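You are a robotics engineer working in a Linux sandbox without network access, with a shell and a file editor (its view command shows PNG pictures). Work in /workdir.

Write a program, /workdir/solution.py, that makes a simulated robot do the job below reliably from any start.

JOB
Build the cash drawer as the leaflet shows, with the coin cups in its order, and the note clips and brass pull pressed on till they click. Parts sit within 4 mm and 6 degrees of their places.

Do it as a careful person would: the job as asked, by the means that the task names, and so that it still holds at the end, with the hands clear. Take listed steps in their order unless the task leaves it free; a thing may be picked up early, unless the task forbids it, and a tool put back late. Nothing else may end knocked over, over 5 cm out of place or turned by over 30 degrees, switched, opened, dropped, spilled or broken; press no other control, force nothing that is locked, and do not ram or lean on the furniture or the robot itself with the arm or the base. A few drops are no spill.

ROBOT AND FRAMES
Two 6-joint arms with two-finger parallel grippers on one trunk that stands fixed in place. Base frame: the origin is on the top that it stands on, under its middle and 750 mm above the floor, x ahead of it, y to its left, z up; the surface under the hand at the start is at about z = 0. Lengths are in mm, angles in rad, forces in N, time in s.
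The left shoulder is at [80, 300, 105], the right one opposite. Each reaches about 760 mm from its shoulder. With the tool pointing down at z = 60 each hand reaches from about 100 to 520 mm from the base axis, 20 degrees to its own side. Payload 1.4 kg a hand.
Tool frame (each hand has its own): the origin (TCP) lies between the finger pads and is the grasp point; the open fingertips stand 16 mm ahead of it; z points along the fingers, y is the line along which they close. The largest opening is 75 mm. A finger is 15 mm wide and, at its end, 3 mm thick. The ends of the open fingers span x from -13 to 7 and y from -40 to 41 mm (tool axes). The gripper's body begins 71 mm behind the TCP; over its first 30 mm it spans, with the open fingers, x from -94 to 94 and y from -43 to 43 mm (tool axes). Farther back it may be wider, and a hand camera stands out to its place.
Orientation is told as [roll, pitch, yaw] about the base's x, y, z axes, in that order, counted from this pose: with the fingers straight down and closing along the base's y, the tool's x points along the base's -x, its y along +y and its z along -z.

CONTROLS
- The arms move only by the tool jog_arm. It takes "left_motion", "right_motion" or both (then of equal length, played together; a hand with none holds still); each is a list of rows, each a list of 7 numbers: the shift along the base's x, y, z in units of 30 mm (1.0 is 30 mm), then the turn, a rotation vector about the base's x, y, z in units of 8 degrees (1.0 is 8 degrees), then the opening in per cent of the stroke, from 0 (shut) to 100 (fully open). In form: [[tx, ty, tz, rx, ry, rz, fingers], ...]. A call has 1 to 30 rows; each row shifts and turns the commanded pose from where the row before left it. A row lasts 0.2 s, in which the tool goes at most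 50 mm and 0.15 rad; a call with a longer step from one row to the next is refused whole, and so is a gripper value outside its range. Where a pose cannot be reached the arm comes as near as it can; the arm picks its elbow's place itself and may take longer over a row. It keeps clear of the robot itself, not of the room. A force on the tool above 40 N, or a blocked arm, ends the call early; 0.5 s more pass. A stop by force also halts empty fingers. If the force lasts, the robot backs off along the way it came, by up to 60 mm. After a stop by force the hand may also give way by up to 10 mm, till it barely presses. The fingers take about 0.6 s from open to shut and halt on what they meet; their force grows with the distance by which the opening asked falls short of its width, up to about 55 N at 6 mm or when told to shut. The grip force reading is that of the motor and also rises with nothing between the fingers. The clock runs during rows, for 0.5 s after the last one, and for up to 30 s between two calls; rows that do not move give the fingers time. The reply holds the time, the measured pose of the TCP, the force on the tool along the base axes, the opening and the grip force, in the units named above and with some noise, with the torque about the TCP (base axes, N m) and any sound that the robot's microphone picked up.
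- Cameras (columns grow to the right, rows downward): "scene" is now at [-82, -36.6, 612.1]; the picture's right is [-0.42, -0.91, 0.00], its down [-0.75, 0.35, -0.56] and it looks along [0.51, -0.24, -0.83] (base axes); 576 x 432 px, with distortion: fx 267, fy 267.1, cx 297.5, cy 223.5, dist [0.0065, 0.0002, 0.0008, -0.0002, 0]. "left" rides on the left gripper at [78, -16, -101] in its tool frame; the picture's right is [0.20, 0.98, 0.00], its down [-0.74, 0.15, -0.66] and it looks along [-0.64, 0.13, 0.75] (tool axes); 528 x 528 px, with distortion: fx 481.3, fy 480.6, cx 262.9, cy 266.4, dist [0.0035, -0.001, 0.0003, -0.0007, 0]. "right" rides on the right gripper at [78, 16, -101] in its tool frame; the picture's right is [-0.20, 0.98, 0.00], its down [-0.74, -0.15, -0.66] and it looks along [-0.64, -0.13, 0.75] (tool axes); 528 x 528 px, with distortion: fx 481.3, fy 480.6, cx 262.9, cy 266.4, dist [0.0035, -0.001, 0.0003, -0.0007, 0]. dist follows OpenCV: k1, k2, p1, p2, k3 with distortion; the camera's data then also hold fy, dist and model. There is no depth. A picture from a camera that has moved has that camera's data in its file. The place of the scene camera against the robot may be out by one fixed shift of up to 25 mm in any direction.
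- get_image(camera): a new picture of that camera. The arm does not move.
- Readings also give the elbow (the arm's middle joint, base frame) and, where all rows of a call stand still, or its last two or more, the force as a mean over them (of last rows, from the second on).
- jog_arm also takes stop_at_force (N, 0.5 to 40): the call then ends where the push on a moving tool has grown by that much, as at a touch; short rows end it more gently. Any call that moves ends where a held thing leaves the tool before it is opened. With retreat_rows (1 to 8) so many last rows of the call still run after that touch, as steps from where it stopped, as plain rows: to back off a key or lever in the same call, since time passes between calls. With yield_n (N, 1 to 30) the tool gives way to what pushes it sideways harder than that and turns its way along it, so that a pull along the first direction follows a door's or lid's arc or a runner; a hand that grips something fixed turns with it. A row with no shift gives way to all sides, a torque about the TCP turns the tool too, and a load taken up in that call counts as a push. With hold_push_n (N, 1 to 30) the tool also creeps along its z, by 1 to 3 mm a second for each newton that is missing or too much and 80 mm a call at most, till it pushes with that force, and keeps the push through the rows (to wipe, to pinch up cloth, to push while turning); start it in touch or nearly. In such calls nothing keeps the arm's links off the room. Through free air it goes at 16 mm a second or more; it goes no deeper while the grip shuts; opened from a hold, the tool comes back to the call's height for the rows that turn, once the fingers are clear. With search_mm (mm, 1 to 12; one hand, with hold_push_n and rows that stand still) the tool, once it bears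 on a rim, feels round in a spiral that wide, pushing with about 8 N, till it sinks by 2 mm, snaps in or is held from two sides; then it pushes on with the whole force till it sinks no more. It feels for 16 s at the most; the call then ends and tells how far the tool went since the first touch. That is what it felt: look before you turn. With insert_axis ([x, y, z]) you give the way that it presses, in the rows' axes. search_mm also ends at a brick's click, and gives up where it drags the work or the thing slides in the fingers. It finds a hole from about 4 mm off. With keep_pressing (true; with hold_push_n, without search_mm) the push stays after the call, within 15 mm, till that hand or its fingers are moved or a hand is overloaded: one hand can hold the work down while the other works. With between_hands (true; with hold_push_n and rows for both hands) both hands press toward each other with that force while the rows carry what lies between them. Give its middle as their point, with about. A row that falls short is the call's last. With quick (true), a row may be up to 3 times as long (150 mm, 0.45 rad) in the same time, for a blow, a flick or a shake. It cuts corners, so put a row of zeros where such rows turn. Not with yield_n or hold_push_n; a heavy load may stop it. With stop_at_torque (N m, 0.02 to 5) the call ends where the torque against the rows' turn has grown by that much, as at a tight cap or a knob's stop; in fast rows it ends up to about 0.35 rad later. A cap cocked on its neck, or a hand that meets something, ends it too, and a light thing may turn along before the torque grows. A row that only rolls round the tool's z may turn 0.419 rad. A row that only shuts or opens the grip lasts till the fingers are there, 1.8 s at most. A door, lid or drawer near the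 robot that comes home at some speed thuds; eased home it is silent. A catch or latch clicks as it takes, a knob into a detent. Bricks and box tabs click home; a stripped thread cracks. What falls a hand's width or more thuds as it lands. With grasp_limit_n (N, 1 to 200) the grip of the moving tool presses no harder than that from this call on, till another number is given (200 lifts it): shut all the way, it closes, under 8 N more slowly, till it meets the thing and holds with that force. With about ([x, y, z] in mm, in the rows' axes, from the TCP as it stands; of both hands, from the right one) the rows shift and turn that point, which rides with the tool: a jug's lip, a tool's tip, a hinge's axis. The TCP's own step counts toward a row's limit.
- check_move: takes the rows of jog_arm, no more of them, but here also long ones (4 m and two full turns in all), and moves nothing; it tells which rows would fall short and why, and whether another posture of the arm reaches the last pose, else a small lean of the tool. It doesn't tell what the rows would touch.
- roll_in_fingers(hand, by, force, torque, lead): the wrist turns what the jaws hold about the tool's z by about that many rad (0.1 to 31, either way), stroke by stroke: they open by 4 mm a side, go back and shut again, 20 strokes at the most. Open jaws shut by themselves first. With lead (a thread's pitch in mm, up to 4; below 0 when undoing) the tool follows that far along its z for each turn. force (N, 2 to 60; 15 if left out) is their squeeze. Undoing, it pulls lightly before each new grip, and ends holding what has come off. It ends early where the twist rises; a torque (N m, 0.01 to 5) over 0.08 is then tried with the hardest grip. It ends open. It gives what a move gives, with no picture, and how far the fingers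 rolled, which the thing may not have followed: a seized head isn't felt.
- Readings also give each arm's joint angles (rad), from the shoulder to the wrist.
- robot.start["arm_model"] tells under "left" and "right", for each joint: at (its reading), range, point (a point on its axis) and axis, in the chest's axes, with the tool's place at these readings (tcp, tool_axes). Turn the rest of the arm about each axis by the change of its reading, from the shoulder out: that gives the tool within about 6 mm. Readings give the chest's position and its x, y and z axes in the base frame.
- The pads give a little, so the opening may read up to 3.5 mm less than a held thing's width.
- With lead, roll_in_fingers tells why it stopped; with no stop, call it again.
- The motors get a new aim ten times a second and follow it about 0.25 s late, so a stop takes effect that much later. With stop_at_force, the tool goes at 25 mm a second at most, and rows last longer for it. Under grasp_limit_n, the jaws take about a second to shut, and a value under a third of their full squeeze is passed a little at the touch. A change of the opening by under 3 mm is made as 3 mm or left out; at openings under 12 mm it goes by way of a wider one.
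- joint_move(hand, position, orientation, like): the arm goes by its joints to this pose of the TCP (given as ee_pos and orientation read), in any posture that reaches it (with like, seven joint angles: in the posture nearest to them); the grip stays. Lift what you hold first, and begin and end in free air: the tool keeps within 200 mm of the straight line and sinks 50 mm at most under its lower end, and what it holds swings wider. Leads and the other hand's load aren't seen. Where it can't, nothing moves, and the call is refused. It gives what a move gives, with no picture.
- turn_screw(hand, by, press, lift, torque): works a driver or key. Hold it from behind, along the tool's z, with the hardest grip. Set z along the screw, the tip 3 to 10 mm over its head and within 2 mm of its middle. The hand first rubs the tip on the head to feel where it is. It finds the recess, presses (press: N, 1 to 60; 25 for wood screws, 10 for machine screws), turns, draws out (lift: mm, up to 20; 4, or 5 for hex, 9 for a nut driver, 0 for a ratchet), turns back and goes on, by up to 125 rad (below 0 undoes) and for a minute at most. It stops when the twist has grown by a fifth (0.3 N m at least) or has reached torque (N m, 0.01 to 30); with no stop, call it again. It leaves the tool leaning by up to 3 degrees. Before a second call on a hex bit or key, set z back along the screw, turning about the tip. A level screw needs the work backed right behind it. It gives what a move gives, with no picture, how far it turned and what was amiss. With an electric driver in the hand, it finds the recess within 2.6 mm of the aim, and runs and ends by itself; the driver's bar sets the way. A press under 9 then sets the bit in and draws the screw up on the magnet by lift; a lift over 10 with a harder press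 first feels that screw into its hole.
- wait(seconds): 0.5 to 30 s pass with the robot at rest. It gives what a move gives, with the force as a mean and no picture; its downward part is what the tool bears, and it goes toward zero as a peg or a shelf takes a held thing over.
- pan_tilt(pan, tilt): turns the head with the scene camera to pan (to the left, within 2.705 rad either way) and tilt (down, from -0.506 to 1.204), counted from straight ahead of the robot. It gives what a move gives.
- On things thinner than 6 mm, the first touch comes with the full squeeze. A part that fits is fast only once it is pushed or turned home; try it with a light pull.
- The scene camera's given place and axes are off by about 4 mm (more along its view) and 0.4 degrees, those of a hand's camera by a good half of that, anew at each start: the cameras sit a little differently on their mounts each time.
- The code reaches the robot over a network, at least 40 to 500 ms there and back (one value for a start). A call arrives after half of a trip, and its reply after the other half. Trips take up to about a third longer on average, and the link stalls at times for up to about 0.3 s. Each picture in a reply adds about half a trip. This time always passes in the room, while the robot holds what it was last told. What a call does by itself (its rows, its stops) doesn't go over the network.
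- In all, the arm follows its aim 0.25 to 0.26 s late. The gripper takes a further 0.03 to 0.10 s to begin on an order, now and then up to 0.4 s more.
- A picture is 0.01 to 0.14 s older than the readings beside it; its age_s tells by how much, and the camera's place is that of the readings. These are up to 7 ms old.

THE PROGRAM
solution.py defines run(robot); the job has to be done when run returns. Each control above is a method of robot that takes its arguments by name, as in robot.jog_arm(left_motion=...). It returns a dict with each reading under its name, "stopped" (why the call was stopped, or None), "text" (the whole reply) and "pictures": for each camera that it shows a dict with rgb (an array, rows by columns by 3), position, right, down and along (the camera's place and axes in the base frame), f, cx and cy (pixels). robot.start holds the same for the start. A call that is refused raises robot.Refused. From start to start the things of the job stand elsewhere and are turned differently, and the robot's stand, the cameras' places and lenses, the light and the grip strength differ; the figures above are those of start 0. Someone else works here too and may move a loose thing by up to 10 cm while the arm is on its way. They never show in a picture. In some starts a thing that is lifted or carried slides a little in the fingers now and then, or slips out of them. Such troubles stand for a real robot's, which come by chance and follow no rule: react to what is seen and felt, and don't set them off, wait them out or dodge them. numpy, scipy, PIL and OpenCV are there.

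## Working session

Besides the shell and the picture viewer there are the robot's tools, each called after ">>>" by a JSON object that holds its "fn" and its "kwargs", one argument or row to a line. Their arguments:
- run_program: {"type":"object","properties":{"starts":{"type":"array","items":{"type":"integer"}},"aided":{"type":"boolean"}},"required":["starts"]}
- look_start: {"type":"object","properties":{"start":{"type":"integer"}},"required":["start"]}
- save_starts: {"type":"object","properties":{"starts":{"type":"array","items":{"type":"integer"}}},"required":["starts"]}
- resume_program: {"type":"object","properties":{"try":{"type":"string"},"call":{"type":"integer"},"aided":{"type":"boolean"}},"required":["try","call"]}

Start 0 reads:
time_s: 0.0
left_ee_pos: [396.6, 295.0, 108.1]
left_orientation: [-0.009, 0.012, 0.004]
left_wrist_force: [0.7, -0.6, 0.0]
left_moment: [0.0, -0.01, 0.0]
left_grip_width: 74.9
left_finger_force: 0.0
left_joint angles: [0.009, 0.436, 0.0, 1.361, 1.356, 1.562, 0.012]
left_elbow: [191.9, 299.1, 344.0]
right_ee_pos: [398.2, -294.8, 121.2]
right_orientation: [0.012, 0.023, -0.005]
right_wrist_force: [-0.4, -0.2, 0.2]
right_moment: [-0.05, -0.01, 0.01]
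right_grip_width: 74.9
right_finger_force: 0.0
right_joint angles: [0.007, 0.456, 0.0, 1.283, 1.426, 1.559, 0.012]
right_elbow: [196.0, -299.0, 341.9]
chest position: [0.1, -0.0, 105.0]
chest axes: [[1.0, 0.0, 0.0], [0.0, 1.0, 0.0], [0.0, 0.0, 1.0]]
head pan, tilt: [-0.438, 0.972]
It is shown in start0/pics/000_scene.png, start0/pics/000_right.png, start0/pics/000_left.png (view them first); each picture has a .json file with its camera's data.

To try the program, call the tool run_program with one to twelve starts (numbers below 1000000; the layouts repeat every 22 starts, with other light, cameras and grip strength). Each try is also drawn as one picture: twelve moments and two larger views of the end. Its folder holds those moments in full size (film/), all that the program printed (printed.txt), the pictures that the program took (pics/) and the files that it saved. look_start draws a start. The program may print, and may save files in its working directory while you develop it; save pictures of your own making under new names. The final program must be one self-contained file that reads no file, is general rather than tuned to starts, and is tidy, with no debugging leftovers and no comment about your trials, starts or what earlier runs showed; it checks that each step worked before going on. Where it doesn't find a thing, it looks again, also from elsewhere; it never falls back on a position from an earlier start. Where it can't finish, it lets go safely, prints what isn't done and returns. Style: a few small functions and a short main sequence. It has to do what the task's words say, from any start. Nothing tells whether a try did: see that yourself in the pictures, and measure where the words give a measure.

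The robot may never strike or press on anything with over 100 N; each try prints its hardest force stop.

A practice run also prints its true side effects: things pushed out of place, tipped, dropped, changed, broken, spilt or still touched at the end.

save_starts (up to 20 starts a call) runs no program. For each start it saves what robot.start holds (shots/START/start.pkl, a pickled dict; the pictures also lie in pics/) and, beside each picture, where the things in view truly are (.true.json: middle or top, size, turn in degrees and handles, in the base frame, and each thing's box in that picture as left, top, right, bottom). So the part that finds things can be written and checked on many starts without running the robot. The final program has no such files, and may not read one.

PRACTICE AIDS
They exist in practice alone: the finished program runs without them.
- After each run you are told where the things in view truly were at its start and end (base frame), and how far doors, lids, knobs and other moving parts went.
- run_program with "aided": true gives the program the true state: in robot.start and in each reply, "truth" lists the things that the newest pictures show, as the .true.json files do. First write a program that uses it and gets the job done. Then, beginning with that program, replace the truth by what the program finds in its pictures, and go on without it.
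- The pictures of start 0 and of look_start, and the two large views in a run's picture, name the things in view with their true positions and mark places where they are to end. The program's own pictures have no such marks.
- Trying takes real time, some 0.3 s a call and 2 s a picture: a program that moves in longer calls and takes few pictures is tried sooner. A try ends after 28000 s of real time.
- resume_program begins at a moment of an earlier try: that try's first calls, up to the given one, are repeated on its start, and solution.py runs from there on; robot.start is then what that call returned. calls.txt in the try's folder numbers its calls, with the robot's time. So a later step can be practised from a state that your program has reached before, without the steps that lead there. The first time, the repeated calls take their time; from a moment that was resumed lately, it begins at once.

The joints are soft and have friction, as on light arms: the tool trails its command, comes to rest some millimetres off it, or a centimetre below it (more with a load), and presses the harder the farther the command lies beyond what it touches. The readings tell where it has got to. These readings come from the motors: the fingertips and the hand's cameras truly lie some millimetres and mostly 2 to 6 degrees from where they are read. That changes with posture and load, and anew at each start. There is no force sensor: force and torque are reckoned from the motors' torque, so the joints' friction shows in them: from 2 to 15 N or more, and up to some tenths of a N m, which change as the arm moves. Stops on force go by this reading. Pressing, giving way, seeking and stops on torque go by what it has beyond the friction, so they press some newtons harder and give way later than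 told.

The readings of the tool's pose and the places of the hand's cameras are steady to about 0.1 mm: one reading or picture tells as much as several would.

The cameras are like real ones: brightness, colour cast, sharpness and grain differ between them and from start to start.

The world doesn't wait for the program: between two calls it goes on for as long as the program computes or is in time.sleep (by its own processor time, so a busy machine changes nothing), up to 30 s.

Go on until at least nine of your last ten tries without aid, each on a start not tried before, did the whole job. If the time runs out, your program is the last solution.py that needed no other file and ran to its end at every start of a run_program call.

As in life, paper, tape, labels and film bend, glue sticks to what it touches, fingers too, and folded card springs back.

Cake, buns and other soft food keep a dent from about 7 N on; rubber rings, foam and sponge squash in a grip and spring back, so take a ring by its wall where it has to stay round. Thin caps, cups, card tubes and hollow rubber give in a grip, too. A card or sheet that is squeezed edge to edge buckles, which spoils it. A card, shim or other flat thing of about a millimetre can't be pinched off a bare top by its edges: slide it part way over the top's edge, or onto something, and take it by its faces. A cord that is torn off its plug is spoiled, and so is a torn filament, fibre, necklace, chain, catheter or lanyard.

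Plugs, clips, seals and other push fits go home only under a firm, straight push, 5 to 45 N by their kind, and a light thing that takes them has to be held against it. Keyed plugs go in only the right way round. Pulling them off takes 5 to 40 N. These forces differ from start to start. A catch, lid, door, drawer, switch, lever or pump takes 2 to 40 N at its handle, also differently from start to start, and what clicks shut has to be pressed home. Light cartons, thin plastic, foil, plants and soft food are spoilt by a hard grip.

```bash
cd /workdir; ls -laR . | head -60; cat start0/pics/*.json; nproc; free -g
```

```text
.:
total 16
drwxr-xr-x  4 agent agent 4096 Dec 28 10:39 .
drwxr-xr-x 22 root  root  4096 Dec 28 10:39 ..
drwxr-xr-x  2 agent agent 4096 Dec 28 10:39 pics
drwxr-xr-x  3 agent agent 4096 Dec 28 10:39 start0

./pics:
total 8
drwxr-xr-x 2 agent agent 4096 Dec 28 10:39 .
drwxr-xr-x 4 agent agent 4096 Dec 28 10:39 ..

./start0:
total 12
drwxr-xr-x 3 agent agent 4096 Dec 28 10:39 .
drwxr-xr-x 4 agent agent 4096 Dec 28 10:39 ..
drwxr-xr-x 2 agent agent 4096 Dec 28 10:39 pics

./start0/pics:
total 1028
drwxr-xr-x 2 agent agent   4096 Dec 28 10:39 .
drwxr-xr-x 3 agent agent   4096 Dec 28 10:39 ..
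-rw-r--r-- 1 agent agent    273 Jan  1  1970 000_left.json
-rw-r--r-- 1 agent agent 324922 Jan  1  1970 000_left.png
-rw-r--r-- 1 agent agent    274 Jan  1  1970 000_right.json
-rw-r--r-- 1 agent agent 290855 Jan  1  1970 000_right.png
-rw-r--r-- 1 agent agent    273 Jan  1  1970 000_scene.json
-rw-r--r-- 1 agent agent 407549 Jan  1  1970 000_scene.png
{"position": [319.6, 279.4, 210.6], "right": [-0.2077, 0.9782, -0.0063], "down": [0.7473, 0.1629, 0.6443], "along": [0.6312, 0.129, -0.7648], "f": 481.3, "cx": 262.9, "cy": 266.4, "fy": 480.6, "dist": [0.0035, -0.001, 0.0003, -0.0007, 0], "model": "radial", "age_s": 0.042}{"position": [321.6, -278.6, 224.6], "right": [0.2079, 0.9781, 0.007], "down": [0.7536, -0.1647, 0.6364], "along": [0.6237, -0.1271, -0.7713], "f": 481.3, "cx": 262.9, "cy": 266.4, "fy": 480.6, "dist": [0.0035, -0.001, 0.0003, -0.0007, 0], "model": "radial", "age_s": 0.046}{"position": [-82.0, -36.6, 612.1], "right": [-0.4245, -0.9054, 0.0], "down": [-0.748, 0.3507, -0.5635], "along": [0.5102, -0.2392, -0.8261], "f": 267.0, "cx": 297.5, "cy": 223.5, "fy": 267.1, "dist": [0.0065, 0.0002, 0.0008, -0.0002, 0], "model": "radial", "age_s": 0.049}2
               total        used        free      shared  buff/cache   available
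Mem:               3           0           3           0           0           3
Swap:              0           0           0
```

View /workdir/start0/pics/000_scene.png

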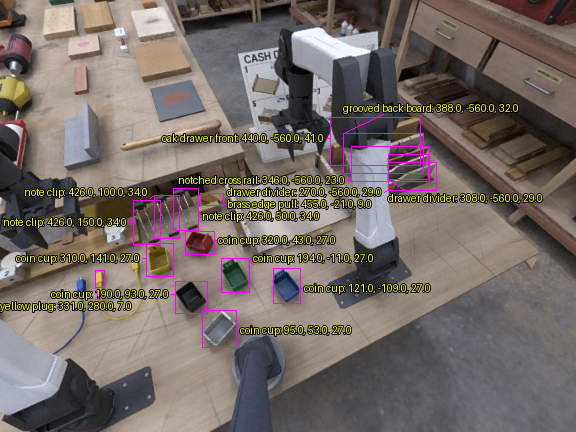

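View /workdir/start0/pics/000_right.png

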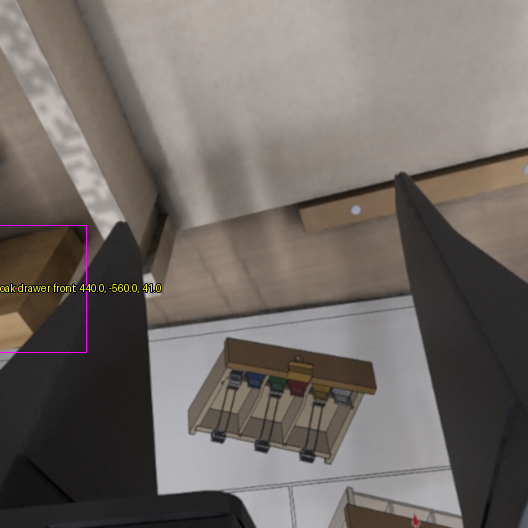

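View /workdir/start0/pics/000_left.png

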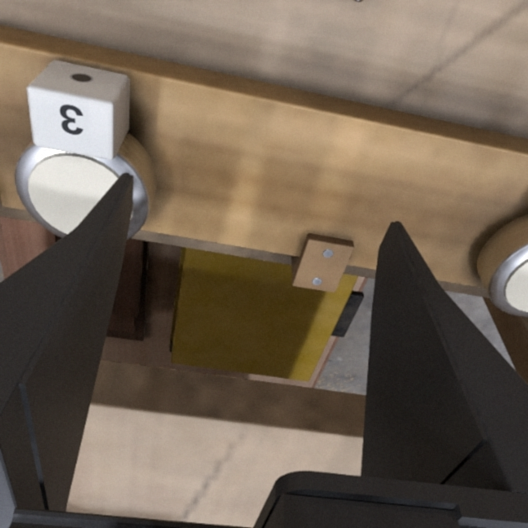

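>>> {"fn": "save_starts", "kwargs": {
  "starts": [0,1,2,3,4,5,6,7,8,9,10,11,12,13,14,15,16,17,18,19]
}}

```text
shots/0: start.pkl, pics/000_scene.true.json, pics/000_right.true.json, pics/000_left.true.json
shots/1: start.pkl, pics/000_scene.true.json, pics/000_right.true.json, pics/000_left.true.json
shots/2: start.pkl, pics/000_scene.true.json, pics/000_right.true.json, pics/000_left.true.json
shots/3: start.pkl, pics/000_scene.true.json, pics/000_right.true.json, pics/000_left.true.json
shots/4: start.pkl, pics/000_scene.true.json, pics/000_right.true.json, pics/000_left.true.json
shots/5: start.pkl, pics/000_scene.true.json, pics/000_right.true.json, pics/000_left.true.json
shots/6: start.pkl, pics/000_scene.true.json, pics/000_right.true.json, pics/000_left.true.json
shots/7: start.pkl, pics/000_scene.true.json, pics/000_right.true.json, pics/000_left.true.json
shots/8: start.pkl, pics/000_scene.true.json, pics/000_right.true.json, pics/000_left.true.json
shots/9: start.pkl, pics/000_scene.true.json, pics/000_right.true.json, pics/000_left.true.json
shots/10: start.pkl, pics/000_scene.true.json, pics/000_right.true.json, pics/000_left.true.json
shots/11: start.pkl, pics/000_scene.true.json, pics/000_right.true.json, pics/000_left.true.json
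shots/12: start.pkl, pics/000_scene.true.json, pics/000_right.true.json, pics/000_left.true.json
shots/13: start.pkl, pics/000_scene.true.json, pics/000_right.true.json, pics/000_left.true.json
shots/14: start.pkl, pics/000_scene.true.json, pics/000_right.true.json, pics/000_left.true.json
shots/15: start.pkl, pics/000_scene.true.json, pics/000_right.true.json, pics/000_left.true.json
shots/16: start.pkl, pics/000_scene.true.json, pics/000_right.true.json, pics/000_left.true.json
shots/17: start.pkl, pics/000_scene.true.json, pics/000_right.true.json, pics/000_left.true.json
shots/18: start.pkl, pics/000_scene.true.json, pics/000_right.true.json, pics/000_left.true.json
shots/19: start.pkl, pics/000_scene.true.json, pics/000_right.true.json, pics/000_left.true.json
```

>>> {"fn": "look_start", "kwargs": {
  "start": 1
}}

```text
time_s: 0.0
left_ee_pos: [397.8, 294.6, 118.9]
left_orientation: [-0.01, 0.011, 0.004]
left_wrist_force: [0.5, 0.5, 0.0]
left_moment: [-0.01, 0.01, 0.03]
left_grip_width: 75.1
left_finger_force: 0.2
left_joint angles: [0.009, 0.442, 0.0, 1.311, 1.4, 1.56, 0.012]
left_elbow: [193.2, 298.9, 343.9]
right_ee_pos: [397.3, -294.7, 125.2]
right_orientation: [0.009, 0.012, -0.005]
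right_wrist_force: [0.7, 0.0, 0.0]
right_moment: [0.0, 0.03, 0.0]
right_grip_width: 75.1
right_finger_force: 0.1
right_joint angles: [0.009, 0.442, 0.0, 1.285, 1.428, 1.562, 0.014]
right_elbow: [193.0, -299.0, 344.0]
chest position: [0.1, -0.0, 104.9]
chest axes: [[1.0, 0.0, 0.0], [0.0, 1.0, 0.0], [0.0, 0.0, 1.0]]
head pan, tilt: [-0.494, 1.162]
pictures: runs/002_start1/pics/000_scene.png, runs/002_start1/pics/000_right.png, runs/002_start1/pics/000_left.png
```

```bash
cd /workdir; ls shots/0 shots/0/pics; python3 -c "
import json
for s in [0,1]:
  for c in ['scene','right','left']:
    d=json.load(open(f'shots/{s}/pics/000_{c}.true.json'))
    print(s,c)
    if isinstance(d,dict):
      for k,v in d.items():
        if isinstance(v,list):
          print(k)
          for e in v: print('   ',e)
        else: print(k,v)
    else:
      for e in d: print('   ',e)
"
python3 -c "
import pickle
d=pickle.load(open('/workdir/shots/0/start.pkl','rb'))
for k,v in d.items():
    if k=='pictures':
        for c,p in v.items(): print(c,{a:(b.shape if a=='rgb' else b) for a,b in p.items()})
    else: print(k,':',v)
"; python3 -V; pip list 2>/dev/null
```

```text
shots/0:
pics
start.pkl

shots/0/pics:
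000_left.json
000_left.png
000_left.true.json
000_right.json
000_right.png
000_right.true.json
000_scene.json
000_scene.png
000_scene.true.json
0 scene
time_s 0.0
things
    {'name': 'notched cross rail', 'centre': [346.0, -560.0, 23.0], 'size': [278.0, 6.0, 34.0], 'yaw': -90.0, 'tilt': 0, 'foot_top_z': [6.0, 40.0], 'box': [351, 146, 429, 181]}
    {'name': 'drawer divider', 'centre': [270.0, -560.0, 29.0], 'size': [193.0, 6.0, 46.0], 'yaw': -90.0, 'tilt': 0, 'foot_top_z': [6.0, 52.0], 'box': [388, 162, 436, 190]}
    {'name': 'drawer divider', 'centre': [308.0, -560.0, 29.0], 'size': [193.0, 6.0, 46.0], 'yaw': -90.0, 'tilt': 0, 'foot_top_z': [6.0, 52.0], 'box': [388, 154, 428, 179]}
    {'name': 'grooved back board', 'centre': [388.0, -560.0, 32.0], 'size': [278.0, 12.0, 52.0], 'yaw': -90.0, 'tilt': 0, 'foot_top_z': [6.0, 58.0], 'box': [343, 133, 423, 173]}
    {'name': 'oak drawer front', 'centre': [440.0, -560.0, 41.0], 'size': [316.0, 18.0, 70.0], 'yaw': -90.0, 'tilt': 0, 'foot_top_z': [6.0, 76.0], 'box': [330, 117, 420, 165]}
    {'name': 'coin cup', 'centre': [95.0, 53.0, 27.0], 'size': [42.0, 56.0, 54.0], 'yaw': -154.0, 'tilt': 0, 'foot_top_z': [0.0, 54.0], 'box': [202, 310, 236, 347]}
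    {'name': 'coin cup', 'centre': [310.0, 141.0, 27.0], 'size': [42.0, 56.0, 54.0], 'yaw': -92.0, 'tilt': 0, 'foot_top_z': [0.0, 54.0], 'box': [146, 243, 173, 276]}
    {'name': 'coin cup', 'centre': [320.0, 43.0, 27.0], 'size': [42.0, 56.0, 54.0], 'yaw': 139.0, 'tilt': 0, 'foot_top_z': [0.0, 54.0], 'box': [185, 231, 214, 254]}
    {'name': 'coin cup', 'centre': [194.0, -11.0, 27.0], 'size': [42.0, 56.0, 54.0], 'yaw': -81.0, 'tilt': 0, 'foot_top_z': [0.0, 54.0], 'box': [221, 258, 249, 292]}
    {'name': 'coin cup', 'centre': [121.0, -109.0, 27.0], 'size': [42.0, 56.0, 54.0], 'yaw': -78.0, 'tilt': 0, 'foot_top_z': [0.0, 54.0], 'box': [273, 268, 300, 303]}
    {'name': 'coin cup', 'centre': [190.0, 93.0, 27.0], 'size': [42.0, 56.0, 54.0], 'yaw': 108.0, 'tilt': 0, 'foot_top_z': [0.0, 54.0], 'box': [175, 281, 207, 313]}
    {'name': 'note clip', 'centre': [426.0, 150.0, 34.0], 'size': [26.0, 92.0, 68.0], 'yaw': -90.0, 'tilt': 0, 'foot_top_z': [0.0, 68.0], 'box': [133, 200, 160, 244]}
    {'name': 'note clip', 'centre': [426.0, 100.0, 34.0], 'size': [26.0, 92.0, 68.0], 'yaw': -90.0, 'tilt': 0, 'foot_top_z': [0.0, 68.0], 'box': [154, 195, 179, 238]}
    {'name': 'note clip', 'centre': [426.0, 50.0, 34.0], 'size': [26.0, 92.0, 68.0], 'yaw': -90.0, 'tilt': 0, 'foot_top_z': [0.0, 68.0], 'box': [173, 188, 198, 230]}
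    {'name': 'brass edge pull', 'centre': [455.0, -21.0, 9.0], 'size': [50.0, 36.0, 18.0], 'yaw': 37.0, 'tilt': 0, 'foot_top_z': [0.0, 19.0], 'box': [200, 193, 223, 205]}
    {'name': 'yellow plug', 'centre': [331.0, 280.0, 7.0], 'size': [14.0, 13.0, 46.0], 'yaw': -90.0, 'tilt': 90, 'foot_top_z': [0.0, 13.0], 'box': [95, 270, 104, 287]}
0 right
time_s 0.0
things
    {'name': 'notched cross rail', 'centre': [346.0, -560.0, 23.0], 'size': [278.0, 6.0, 34.0], 'yaw': -90.0, 'tilt': 0, 'foot_top_z': [6.0, 40.0]}
    {'name': 'drawer divider', 'centre': [270.0, -560.0, 29.0], 'size': [193.0, 6.0, 46.0], 'yaw': -90.0, 'tilt': 0, 'foot_top_z': [6.0, 52.0]}
    {'name': 'drawer divider', 'centre': [308.0, -560.0, 29.0], 'size': [193.0, 6.0, 46.0], 'yaw': -90.0, 'tilt': 0, 'foot_top_z': [6.0, 52.0]}
    {'name': 'grooved back board', 'centre': [388.0, -560.0, 32.0], 'size': [278.0, 12.0, 52.0], 'yaw': -90.0, 'tilt': 0, 'foot_top_z': [6.0, 58.0]}
    {'name': 'oak drawer front', 'centre': [440.0, -560.0, 41.0], 'size': [316.0, 18.0, 70.0], 'yaw': -90.0, 'tilt': 0, 'foot_top_z': [6.0, 76.0], 'box': [-5, 225, 86, 352]}
    {'name': 'coin cup', 'centre': [95.0, 53.0, 27.0], 'size': [42.0, 56.0, 54.0], 'yaw': -154.0, 'tilt': 0, 'foot_top_z': [0.0, 54.0]}
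    {'name': 'coin cup', 'centre': [310.0, 141.0, 27.0], 'size': [42.0, 56.0, 54.0], 'yaw': -92.0, 'tilt': 0, 'foot_top_z': [0.0, 54.0]}
    {'name': 'coin cup', 'centre': [320.0, 43.0, 27.0], 'size': [42.0, 56.0, 54.0], 'yaw': 139.0, 'tilt': 0, 'foot_top_z': [0.0, 54.0]}
    {'name': 'coin cup', 'centre': [194.0, -11.0, 27.0], 'size': [42.0, 56.0, 54.0], 'yaw': -81.0, 'tilt': 0, 'foot_top_z': [0.0, 54.0]}
    {'name': 'coin cup', 'centre': [121.0, -109.0, 27.0], 'size': [42.0, 56.0, 54.0], 'yaw': -78.0, 'tilt': 0, 'foot_top_z': [0.0, 54.0]}
    {'name': 'coin cup', 'centre': [190.0, 93.0, 27.0], 'size': [42.0, 56.0, 54.0], 'yaw': 108.0, 'tilt': 0, 'foot_top_z': [0.0, 54.0]}
    {'name': 'note clip', 'centre': [426.0, 150.0, 34.0], 'size': [26.0, 92.0, 68.0], 'yaw': -90.0, 'tilt': 0, 'foot_top_z': [0.0, 68.0]}
    {'name': 'note clip', 'centre': [426.0, 100.0, 34.0], 'size': [26.0, 92.0, 68.0], 'yaw': -90.0, 'tilt': 0, 'foot_top_z': [0.0, 68.0]}
    {'name': 'note clip', 'centre': [426.0, 50.0, 34.0], 'size': [26.0, 92.0, 68.0], 'yaw': -90.0, 'tilt': 0, 'foot_top_z': [0.0, 68.0]}
    {'name': 'brass edge pull', 'centre': [455.0, -21.0, 9.0], 'size': [50.0, 36.0, 18.0], 'yaw': 37.0, 'tilt': 0, 'foot_top_z': [0.0, 19.0]}
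    {'name': 'yellow plug', 'centre': [331.0, 280.0, 7.0], 'size': [14.0, 13.0, 46.0], 'yaw': -90.0, 'tilt': 90, 'foot_top_z': [0.0, 13.0]}
0 left
time_s 0.0
things
    {'name': 'notched cross rail', 'centre': [346.0, -560.0, 23.0], 'size': [278.0, 6.0, 34.0], 'yaw': -90.0, 'tilt': 0, 'foot_top_z': [6.0, 40.0]}
    {'name': 'drawer divider', 'centre': [270.0, -560.0, 29.0], 'size': [193.0, 6.0, 46.0], 'yaw': -90.0, 'tilt': 0, 'foot_top_z': [6.0, 52.0]}
    {'name': 'drawer divider', 'centre': [308.0, -560.0, 29.0], 'size': [193.0, 6.0, 46.0], 'yaw': -90.0, 'tilt': 0, 'foot_top_z': [6.0, 52.0]}
    {'name': 'grooved back board', 'centre': [388.0, -560.0, 32.0], 'size': [278.0, 12.0, 52.0], 'yaw': -90.0, 'tilt': 0, 'foot_top_z': [6.0, 58.0]}
    {'name': 'oak drawer front', 'centre': [440.0, -560.0, 41.0], 'size': [316.0, 18.0, 70.0], 'yaw': -90.0, 'tilt': 0, 'foot_top_z': [6.0, 76.0]}
    {'name': 'coin cup', 'centre': [95.0, 53.0, 27.0], 'size': [42.0, 56.0, 54.0], 'yaw': -154.0, 'tilt': 0, 'foot_top_z': [0.0, 54.0]}
    {'name': 'coin cup', 'centre': [310.0, 141.0, 27.0], 'size': [42.0, 56.0, 54.0], 'yaw': -92.0, 'tilt': 0, 'foot_top_z': [0.0, 54.0]}
    {'name': 'coin cup', 'centre': [320.0, 43.0, 27.0], 'size': [42.0, 56.0, 54.0], 'yaw': 139.0, 'tilt': 0, 'foot_top_z': [0.0, 54.0]}
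    {'name': 'coin cup', 'centre': [194.0, -11.0, 27.0], 'size': [42.0, 56.0, 54.0], 'yaw': -81.0, 'tilt': 0, 'foot_top_z': [0.0, 54.0]}
    {'name': 'coin cup', 'centre': [121.0, -109.0, 27.0], 'size': [42.0, 56.0, 54.0], 'yaw': -78.0, 'tilt': 0, 'foot_top_z': [0.0, 54.0]}
    {'name': 'coin cup', 'centre': [190.0, 93.0, 27.0], 'size': [42.0, 56.0, 54.0], 'yaw': 108.0, 'tilt': 0, 'foot_top_z': [0.0, 54.0]}
    {'name': 'note clip', 'centre': [426.0, 150.0, 34.0], 'size': [26.0, 92.0, 68.0], 'yaw': -90.0, 'tilt': 0, 'foot_top_z': [0.0, 68.0]}
    {'name': 'note clip', 'centre': [426.0, 100.0, 34.0], 'size': [26.0, 92.0, 68.0], 'yaw': -90.0, 'tilt': 0, 'foot_top_z': [0.0, 68.0]}
    {'name': 'note clip', 'centre': [426.0, 50.0, 34.0], 'size': [26.0, 92.0, 68.0], 'yaw': -90.0, 'tilt': 0, 'foot_top_z': [0.0, 68.0]}
    {'name': 'brass edge pull', 'centre': [455.0, -21.0, 9.0], 'size': [50.0, 36.0, 18.0], 'yaw': 37.0, 'tilt': 0, 'foot_top_z': [0.0, 19.0]}
    {'name': 'yellow plug', 'centre': [331.0, 280.0, 7.0], 'size': [14.0, 13.0, 46.0], 'yaw': -90.0, 'tilt': 90, 'foot_top_z': [0.0, 13.0]}
1 scene
time_s 0.0
things
    {'name': 'notched cross rail', 'centre': [346.0, -560.0, 23.0], 'size': [278.0, 6.0, 34.0], 'yaw': -90.0, 'tilt': 0, 'foot_top_z': [6.0, 40.0], 'box': [338, 88, 413, 129]}
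    {'name': 'drawer divider', 'centre': [270.0, -560.0, 29.0], 'size': [193.0, 6.0, 46.0], 'yaw': -90.0, 'tilt': 0, 'foot_top_z': [6.0, 52.0], 'box': [380, 105, 420, 132]}
    {'name': 'drawer divider', 'centre': [308.0, -560.0, 29.0], 'size': [193.0, 6.0, 46.0], 'yaw': -90.0, 'tilt': 0, 'foot_top_z': [6.0, 52.0], 'box': [380, 97, 412, 121]}
    {'name': 'grooved back board', 'centre': [388.0, -560.0, 32.0], 'size': [278.0, 12.0, 52.0], 'yaw': -90.0, 'tilt': 0, 'foot_top_z': [6.0, 58.0], 'box': [330, 74, 408, 120]}
    {'name': 'oak drawer front', 'centre': [141.0, -439.0, 35.0], 'size': [316.0, 18.0, 70.0], 'yaw': 95.0, 'tilt': 0, 'foot_top_z': [0.0, 70.0], 'box': [336, 132, 435, 204]}
    {'name': 'coin cup', 'centre': [311.0, 138.0, 27.0], 'size': [42.0, 56.0, 54.0], 'yaw': 168.0, 'tilt': 0, 'foot_top_z': [0.0, 54.0], 'box': [151, 197, 178, 223]}
    {'name': 'coin cup', 'centre': [173.0, -68.0, 27.0], 'size': [42.0, 56.0, 54.0], 'yaw': 92.0, 'tilt': 0, 'foot_top_z': [0.0, 54.0], 'box': [246, 206, 271, 233]}
    {'name': 'coin cup', 'centre': [107.0, 131.0, 27.0], 'size': [42.0, 56.0, 54.0], 'yaw': -140.0, 'tilt': 0, 'foot_top_z': [0.0, 54.0], 'box': [176, 263, 207, 294]}
    {'name': 'coin cup', 'centre': [144.0, -199.0, 27.0], 'size': [42.0, 56.0, 54.0], 'yaw': 61.0, 'tilt': 0, 'foot_top_z': [0.0, 54.0], 'box': [301, 195, 317, 219]}
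    {'name': 'coin cup', 'centre': [225.0, 77.0, 27.0], 'size': [42.0, 56.0, 54.0], 'yaw': -93.0, 'tilt': 0, 'foot_top_z': [0.0, 54.0], 'box': [184, 210, 210, 241]}
    {'name': 'coin cup', 'centre': [88.0, -64.0, 27.0], 'size': [42.0, 56.0, 54.0], 'yaw': 94.0, 'tilt': 0, 'foot_top_z': [0.0, 54.0], 'box': [259, 233, 284, 262]}
    {'name': 'note clip', 'centre': [426.0, 150.0, 34.0], 'size': [26.0, 92.0, 68.0], 'yaw': -90.0, 'tilt': 0, 'foot_top_z': [0.0, 68.0], 'box': [128, 155, 161, 197]}
    {'name': 'note clip', 'centre': [426.0, 100.0, 34.0], 'size': [26.0, 92.0, 68.0], 'yaw': -90.0, 'tilt': 0, 'foot_top_z': [0.0, 68.0], 'box': [147, 148, 178, 190]}
    {'name': 'note clip', 'centre': [330.0, -7.0, 13.0], 'size': [26.0, 92.0, 68.0], 'yaw': 86.0, 'tilt': 90, 'foot_top_z': [0.0, 26.0], 'box': [198, 171, 232, 197]}
    {'name': 'brass edge pull', 'centre': [238.0, 161.0, 9.0], 'size': [50.0, 36.0, 18.0], 'yaw': 0.0, 'tilt': 0, 'foot_top_z': [0.0, 19.0], 'box': [154, 229, 177, 252]}
    {'name': 'yellow plug', 'centre': [331.0, 280.0, 7.0], 'size': [14.0, 13.0, 46.0], 'yaw': -90.0, 'tilt': 90, 'foot_top_z': [0.0, 13.0], 'box': [105, 223, 115, 238]}
1 right
time_s 0.0
things
    {'name': 'notched cross rail', 'centre': [346.0, -560.0, 23.0], 'size': [278.0, 6.0, 34.0], 'yaw': -90.0, 'tilt': 0, 'foot_top_z': [6.0, 40.0]}
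    {'name': 'drawer divider', 'centre': [270.0, -560.0, 29.0], 'size': [193.0, 6.0, 46.0], 'yaw': -90.0, 'tilt': 0, 'foot_top_z': [6.0, 52.0]}
    {'name': 'drawer divider', 'centre': [308.0, -560.0, 29.0], 'size': [193.0, 6.0, 46.0], 'yaw': -90.0, 'tilt': 0, 'foot_top_z': [6.0, 52.0]}
    {'name': 'grooved back board', 'centre': [388.0, -560.0, 32.0], 'size': [278.0, 12.0, 52.0], 'yaw': -90.0, 'tilt': 0, 'foot_top_z': [6.0, 58.0], 'box': [-5, 110, -1, 121]}
    {'name': 'oak drawer front', 'centre': [141.0, -439.0, 35.0], 'size': [316.0, 18.0, 70.0], 'yaw': 95.0, 'tilt': 0, 'foot_top_z': [0.0, 70.0]}
    {'name': 'coin cup', 'centre': [311.0, 138.0, 27.0], 'size': [42.0, 56.0, 54.0], 'yaw': 168.0, 'tilt': 0, 'foot_top_z': [0.0, 54.0]}
    {'name': 'coin cup', 'centre': [173.0, -68.0, 27.0], 'size': [42.0, 56.0, 54.0], 'yaw': 92.0, 'tilt': 0, 'foot_top_z': [0.0, 54.0]}
    {'name': 'coin cup', 'centre': [107.0, 131.0, 27.0], 'size': [42.0, 56.0, 54.0], 'yaw': -140.0, 'tilt': 0, 'foot_top_z': [0.0, 54.0]}
    {'name': 'coin cup', 'centre': [144.0, -199.0, 27.0], 'size': [42.0, 56.0, 54.0], 'yaw': 61.0, 'tilt': 0, 'foot_top_z': [0.0, 54.0]}
    {'name': 'coin cup', 'centre': [225.0, 77.0, 27.0], 'size': [42.0, 56.0, 54.0], 'yaw': -93.0, 'tilt': 0, 'foot_top_z': [0.0, 54.0]}
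    {'name': 'coin cup', 'centre': [88.0, -64.0, 27.0], 'size': [42.0, 56.0, 54.0], 'yaw': 94.0, 'tilt': 0, 'foot_top_z': [0.0, 54.0]}
    {'name': 'note clip', 'centre': [426.0, 150.0, 34.0], 'size': [26.0, 92.0, 68.0], 'yaw': -90.0, 'tilt': 0, 'foot_top_z': [0.0, 68.0]}
    {'name': 'note clip', 'centre': [426.0, 100.0, 34.0], 'size': [26.0, 92.0, 68.0], 'yaw': -90.0, 'tilt': 0, 'foot_top_z': [0.0, 68.0]}
    {'name': 'note clip', 'centre': [330.0, -7.0, 13.0], 'size': [26.0, 92.0, 68.0], 'yaw': 86.0, 'tilt': 90, 'foot_top_z': [0.0, 26.0]}
    {'name': 'brass edge pull', 'centre': [238.0, 161.0, 9.0], 'size': [50.0, 36.0, 18.0], 'yaw': 0.0, 'tilt': 0, 'foot_top_z': [0.0, 19.0]}
    {'name': 'yellow plug', 'centre': [331.0, 280.0, 7.0], 'size': [14.0, 13.0, 46.0], 'yaw': -90.0, 'tilt': 90, 'foot_top_z': [0.0, 13.0]}
1 left
time_s 0.0
things
    {'name': 'notched cross rail', 'centre': [346.0, -560.0, 23.0], 'size': [278.0, 6.0, 34.0], 'yaw': -90.0, 'tilt': 0, 'foot_top_z': [6.0, 40.0]}
    {'name': 'drawer divider', 'centre': [270.0, -560.0, 29.0], 'size': [193.0, 6.0, 46.0], 'yaw': -90.0, 'tilt': 0, 'foot_top_z': [6.0, 52.0]}
    {'name': 'drawer divider', 'centre': [308.0, -560.0, 29.0], 'size': [193.0, 6.0, 46.0], 'yaw': -90.0, 'tilt': 0, 'foot_top_z': [6.0, 52.0]}
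    {'name': 'grooved back board', 'centre': [388.0, -560.0, 32.0], 'size': [278.0, 12.0, 52.0], 'yaw': -90.0, 'tilt': 0, 'foot_top_z': [6.0, 58.0]}
    {'name': 'oak drawer front', 'centre': [141.0, -439.0, 35.0], 'size': [316.0, 18.0, 70.0], 'yaw': 95.0, 'tilt': 0, 'foot_top_z': [0.0, 70.0]}
    {'name': 'coin cup', 'centre': [311.0, 138.0, 27.0], 'size': [42.0, 56.0, 54.0], 'yaw': 168.0, 'tilt': 0, 'foot_top_z': [0.0, 54.0]}
    {'name': 'coin cup', 'centre': [173.0, -68.0, 27.0], 'size': [42.0, 56.0, 54.0], 'yaw': 92.0, 'tilt': 0, 'foot_top_z': [0.0, 54.0]}
    {'name': 'coin cup', 'centre': [107.0, 131.0, 27.0], 'size': [42.0, 56.0, 54.0], 'yaw': -140.0, 'tilt': 0, 'foot_top_z': [0.0, 54.0]}
    {'name': 'coin cup', 'centre': [144.0, -199.0, 27.0], 'size': [42.0, 56.0, 54.0], 'yaw': 61.0, 'tilt': 0, 'foot_top_z': [0.0, 54.0]}
    {'name': 'coin cup', 'centre': [225.0, 77.0, 27.0], 'size': [42.0, 56.0, 54.0], 'yaw': -93.0, 'tilt': 0, 'foot_top_z': [0.0, 54.0]}
    {'name': 'coin cup', 'centre': [88.0, -64.0, 27.0], 'size': [42.0, 56.0, 54.0], 'yaw': 94.0, 'tilt': 0, 'foot_top_z': [0.0, 54.0]}
    {'name': 'note clip', 'centre': [426.0, 150.0, 34.0], 'size': [26.0, 92.0, 68.0], 'yaw': -90.0, 'tilt': 0, 'foot_top_z': [0.0, 68.0]}
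    {'name': 'note clip', 'centre': [426.0, 100.0, 34.0], 'size': [26.0, 92.0, 68.0], 'yaw': -90.0, 'tilt': 0, 'foot_top_z': [0.0, 68.0]}
    {'name': 'note clip', 'centre': [330.0, -7.0, 13.0], 'size': [26.0, 92.0, 68.0], 'yaw': 86.0, 'tilt': 90, 'foot_top_z': [0.0, 26.0]}
    {'name': 'brass edge pull', 'centre': [238.0, 161.0, 9.0], 'size': [50.0, 36.0, 18.0], 'yaw': 0.0, 'tilt': 0, 'foot_top_z': [0.0, 19.0]}
    {'name': 'yellow plug', 'centre': [331.0, 280.0, 7.0], 'size': [14.0, 13.0, 46.0], 'yaw': -90.0, 'tilt': 90, 'foot_top_z': [0.0, 13.0]}
stopped : None
text : time_s: 0.0
left_ee_pos: [396.6, 295.0, 108.1]
left_orientation: [-0.009, 0.012, 0.004]
left_wrist_force: [0.7, -0.6, 0.0]
left_moment: [0.0, -0.01, 0.0]
left_grip_width: 74.9
left_finger_force: 0.0
left_joint angles: [0.009, 0.436, 0.0, 1.361, 1.356, 1.562, 0.012]
left_elbow: [191.9, 299.1, 344.0]
right_ee_pos: [398.2, -294.8, 121.2]
right_orientation: [0.012, 0.023, -0.005]
right_wrist_force: [-0.4, -0.2, 0.2]
right_moment: [-0.05, -0.01, 0.01]
right_grip_width: 74.9
right_finger_force: 0.0
right_joint angles: [0.007, 0.456, 0.0, 1.283, 1.426, 1.559, 0.012]
right_elbow: [196.0, -299.0, 341.9]
chest position: [0.1, -0.0, 105.0]
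chest axes: [[1.0, 0.0, 0.0], [0.0, 1.0, 0.0], [0.0, 0.0, 1.0]]
head pan, tilt: [-0.438, 0.972]
time_s : 0.0
left_ee_pos : [396.6, 295.0, 108.1]
left_orientation : [-0.009, 0.012, 0.004]
left_wrist_force : [0.7, -0.6, 0.0]
left_moment : [0.0, -0.01, 0.0]
left_grip_width : 74.9
left_finger_force : 0.0
left_joint angles : [0.009, 0.436, 0.0, 1.361, 1.356, 1.562, 0.012]
left_elbow : [191.9, 299.1, 344.0]
right_ee_pos : [398.2, -294.8, 121.2]
right_orientation : [0.012, 0.023, -0.005]
right_wrist_force : [-0.4, -0.2, 0.2]
right_moment : [-0.05, -0.01, 0.01]
right_grip_width : 74.9
right_finger_force : 0.0
right_joint angles : [0.007, 0.456, 0.0, 1.283, 1.426, 1.559, 0.012]
right_elbow : [196.0, -299.0, 341.9]
chest position : [0.1, -0.0, 105.0]
chest axes : [[1.0, 0.0, 0.0], [0.0, 1.0, 0.0], [0.0, 0.0, 1.0]]
head pan, tilt : [-0.438, 0.972]
scene {'position': array([-82. , -36.6, 612.1]), 'right': array([-0.4245, -0.9054,  0.    ]), 'down': array([-0.748 ,  0.3507, -0.5635]), 'along': array([ 0.5102, -0.2392, -0.8261]), 'f': 267.0, 'cx': 297.5, 'cy': 223.5, 'fy': 267.1, 'dist': array([ 0.0065,  0.0002,  0.0008, -0.0002,  0.    ]), 'model': 'radial', 'age_s': 0.049, 'rgb': (432, 576, 3)}
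right {'position': array([ 321.6, -278.6,  224.6]), 'right': array([0.2079, 0.9781, 0.007 ]), 'down': array([ 0.7536, -0.1647,  0.6364]), 'along': array([ 0.6237, -0.1271, -0.7713]), 'f': 481.3, 'cx': 262.9, 'cy': 266.4, 'fy': 480.6, 'dist': array([ 0.0035, -0.001 ,  0.0003, -0.0007,  0.    ]), 'model': 'radial', 'age_s': 0.046, 'rgb': (528, 528, 3)}
left {'position': array([319.6, 279.4, 210.6]), 'right': array([-0.2077,  0.9782, -0.0063]), 'down': array([0.7473, 0.1629, 0.6443]), 'along': array([ 0.6312,  0.129 , -0.7648]), 'f': 481.3, 'cx': 262.9, 'cy': 266.4, 'fy': 480.6, 'dist': array([ 0.0035, -0.001 ,  0.0003, -0.0007,  0.    ]), 'model': 'radial', 'age_s': 0.042, 'rgb': (528, 528, 3)}
arm_model : {'left': {'at': [0.00873, 0.43633, 0.0, 1.36136, 1.35699, 1.56137, 0.01292], 'range': [[-2.58309, 3.01942], [-1.53589, 2.05949], [0.0, 0.0], [0.03491, 3.05433], [-1.53589, 1.53589], [0.03491, 3.10669], [-2.05949, 2.05949]], 'point': [[60.0, 300.0, -40.9], [80.0, 299.8, 0.0], [80.0, 299.8, 0.0], [191.5, 298.8, 239.3], [443.8, 296.6, 242.7], [482.3, 296.3, 168.2], [442.3, 296.3, 133.4]], 'axis': [[0.0, 0.0, -1.0], [0.0087, 1.0, 0.0], [0.0, 0.0, 0.0], [0.0087, 1.0, 0.0], [0.0087, 1.0, 0.0], [0.9999, -0.0087, -0.013], [0.013, 0.0092, 0.9999]], 'slides': [False, False, False, False, False, False, False], 'tcp': [396.6, 294.9, 3.0], 'tool_axes': [[-0.9999, -0.0042, 0.0131], [-0.0043, 0.9999, -0.0092], [-0.013, -0.0092, -0.9999]]}, 'right': {'at': [0.0075, 0.45483, 0.0, 1.28352, 1.42593, 1.55806, 0.01309], 'range': [[-2.58309, 3.01942], [-1.53589, 2.05949], [0.0, 0.0], [0.03491, 3.05433], [-1.53589, 1.53589], [0.03491, 3.10669], [-2.05949, 2.05949]], 'point': [[60.0, -300.0, -40.9], [80.0, -299.8, 0.0], [80.0, -299.8, 0.0], [196.0, -298.9, 237.2], [447.6, -297.0, 255.5], [485.4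, -296.8, 180.6], [445.1, -296.6, 146.2]], 'axis': [[0.0, 0.0, 1.0], [-0.0076, 1.0, 0.0], [0.0, 0.0, 0.0], [-0.0076, 1.0, 0.0], [-0.0076, 1.0, 0.0], [-0.9997, -0.0076, 0.0228], [-0.0229, 0.0125, -0.9997]], 'slides': [False, False, False, False, False, False, False], 'tcp': [398.1, -294.8, 16.3], 'tool_axes': [[-0.9997, 0.0055, 0.023], [0.0058, 0.9999, 0.0124], [-0.0229, 0.0125, -0.9997]]}}
Python 3.13.15
```

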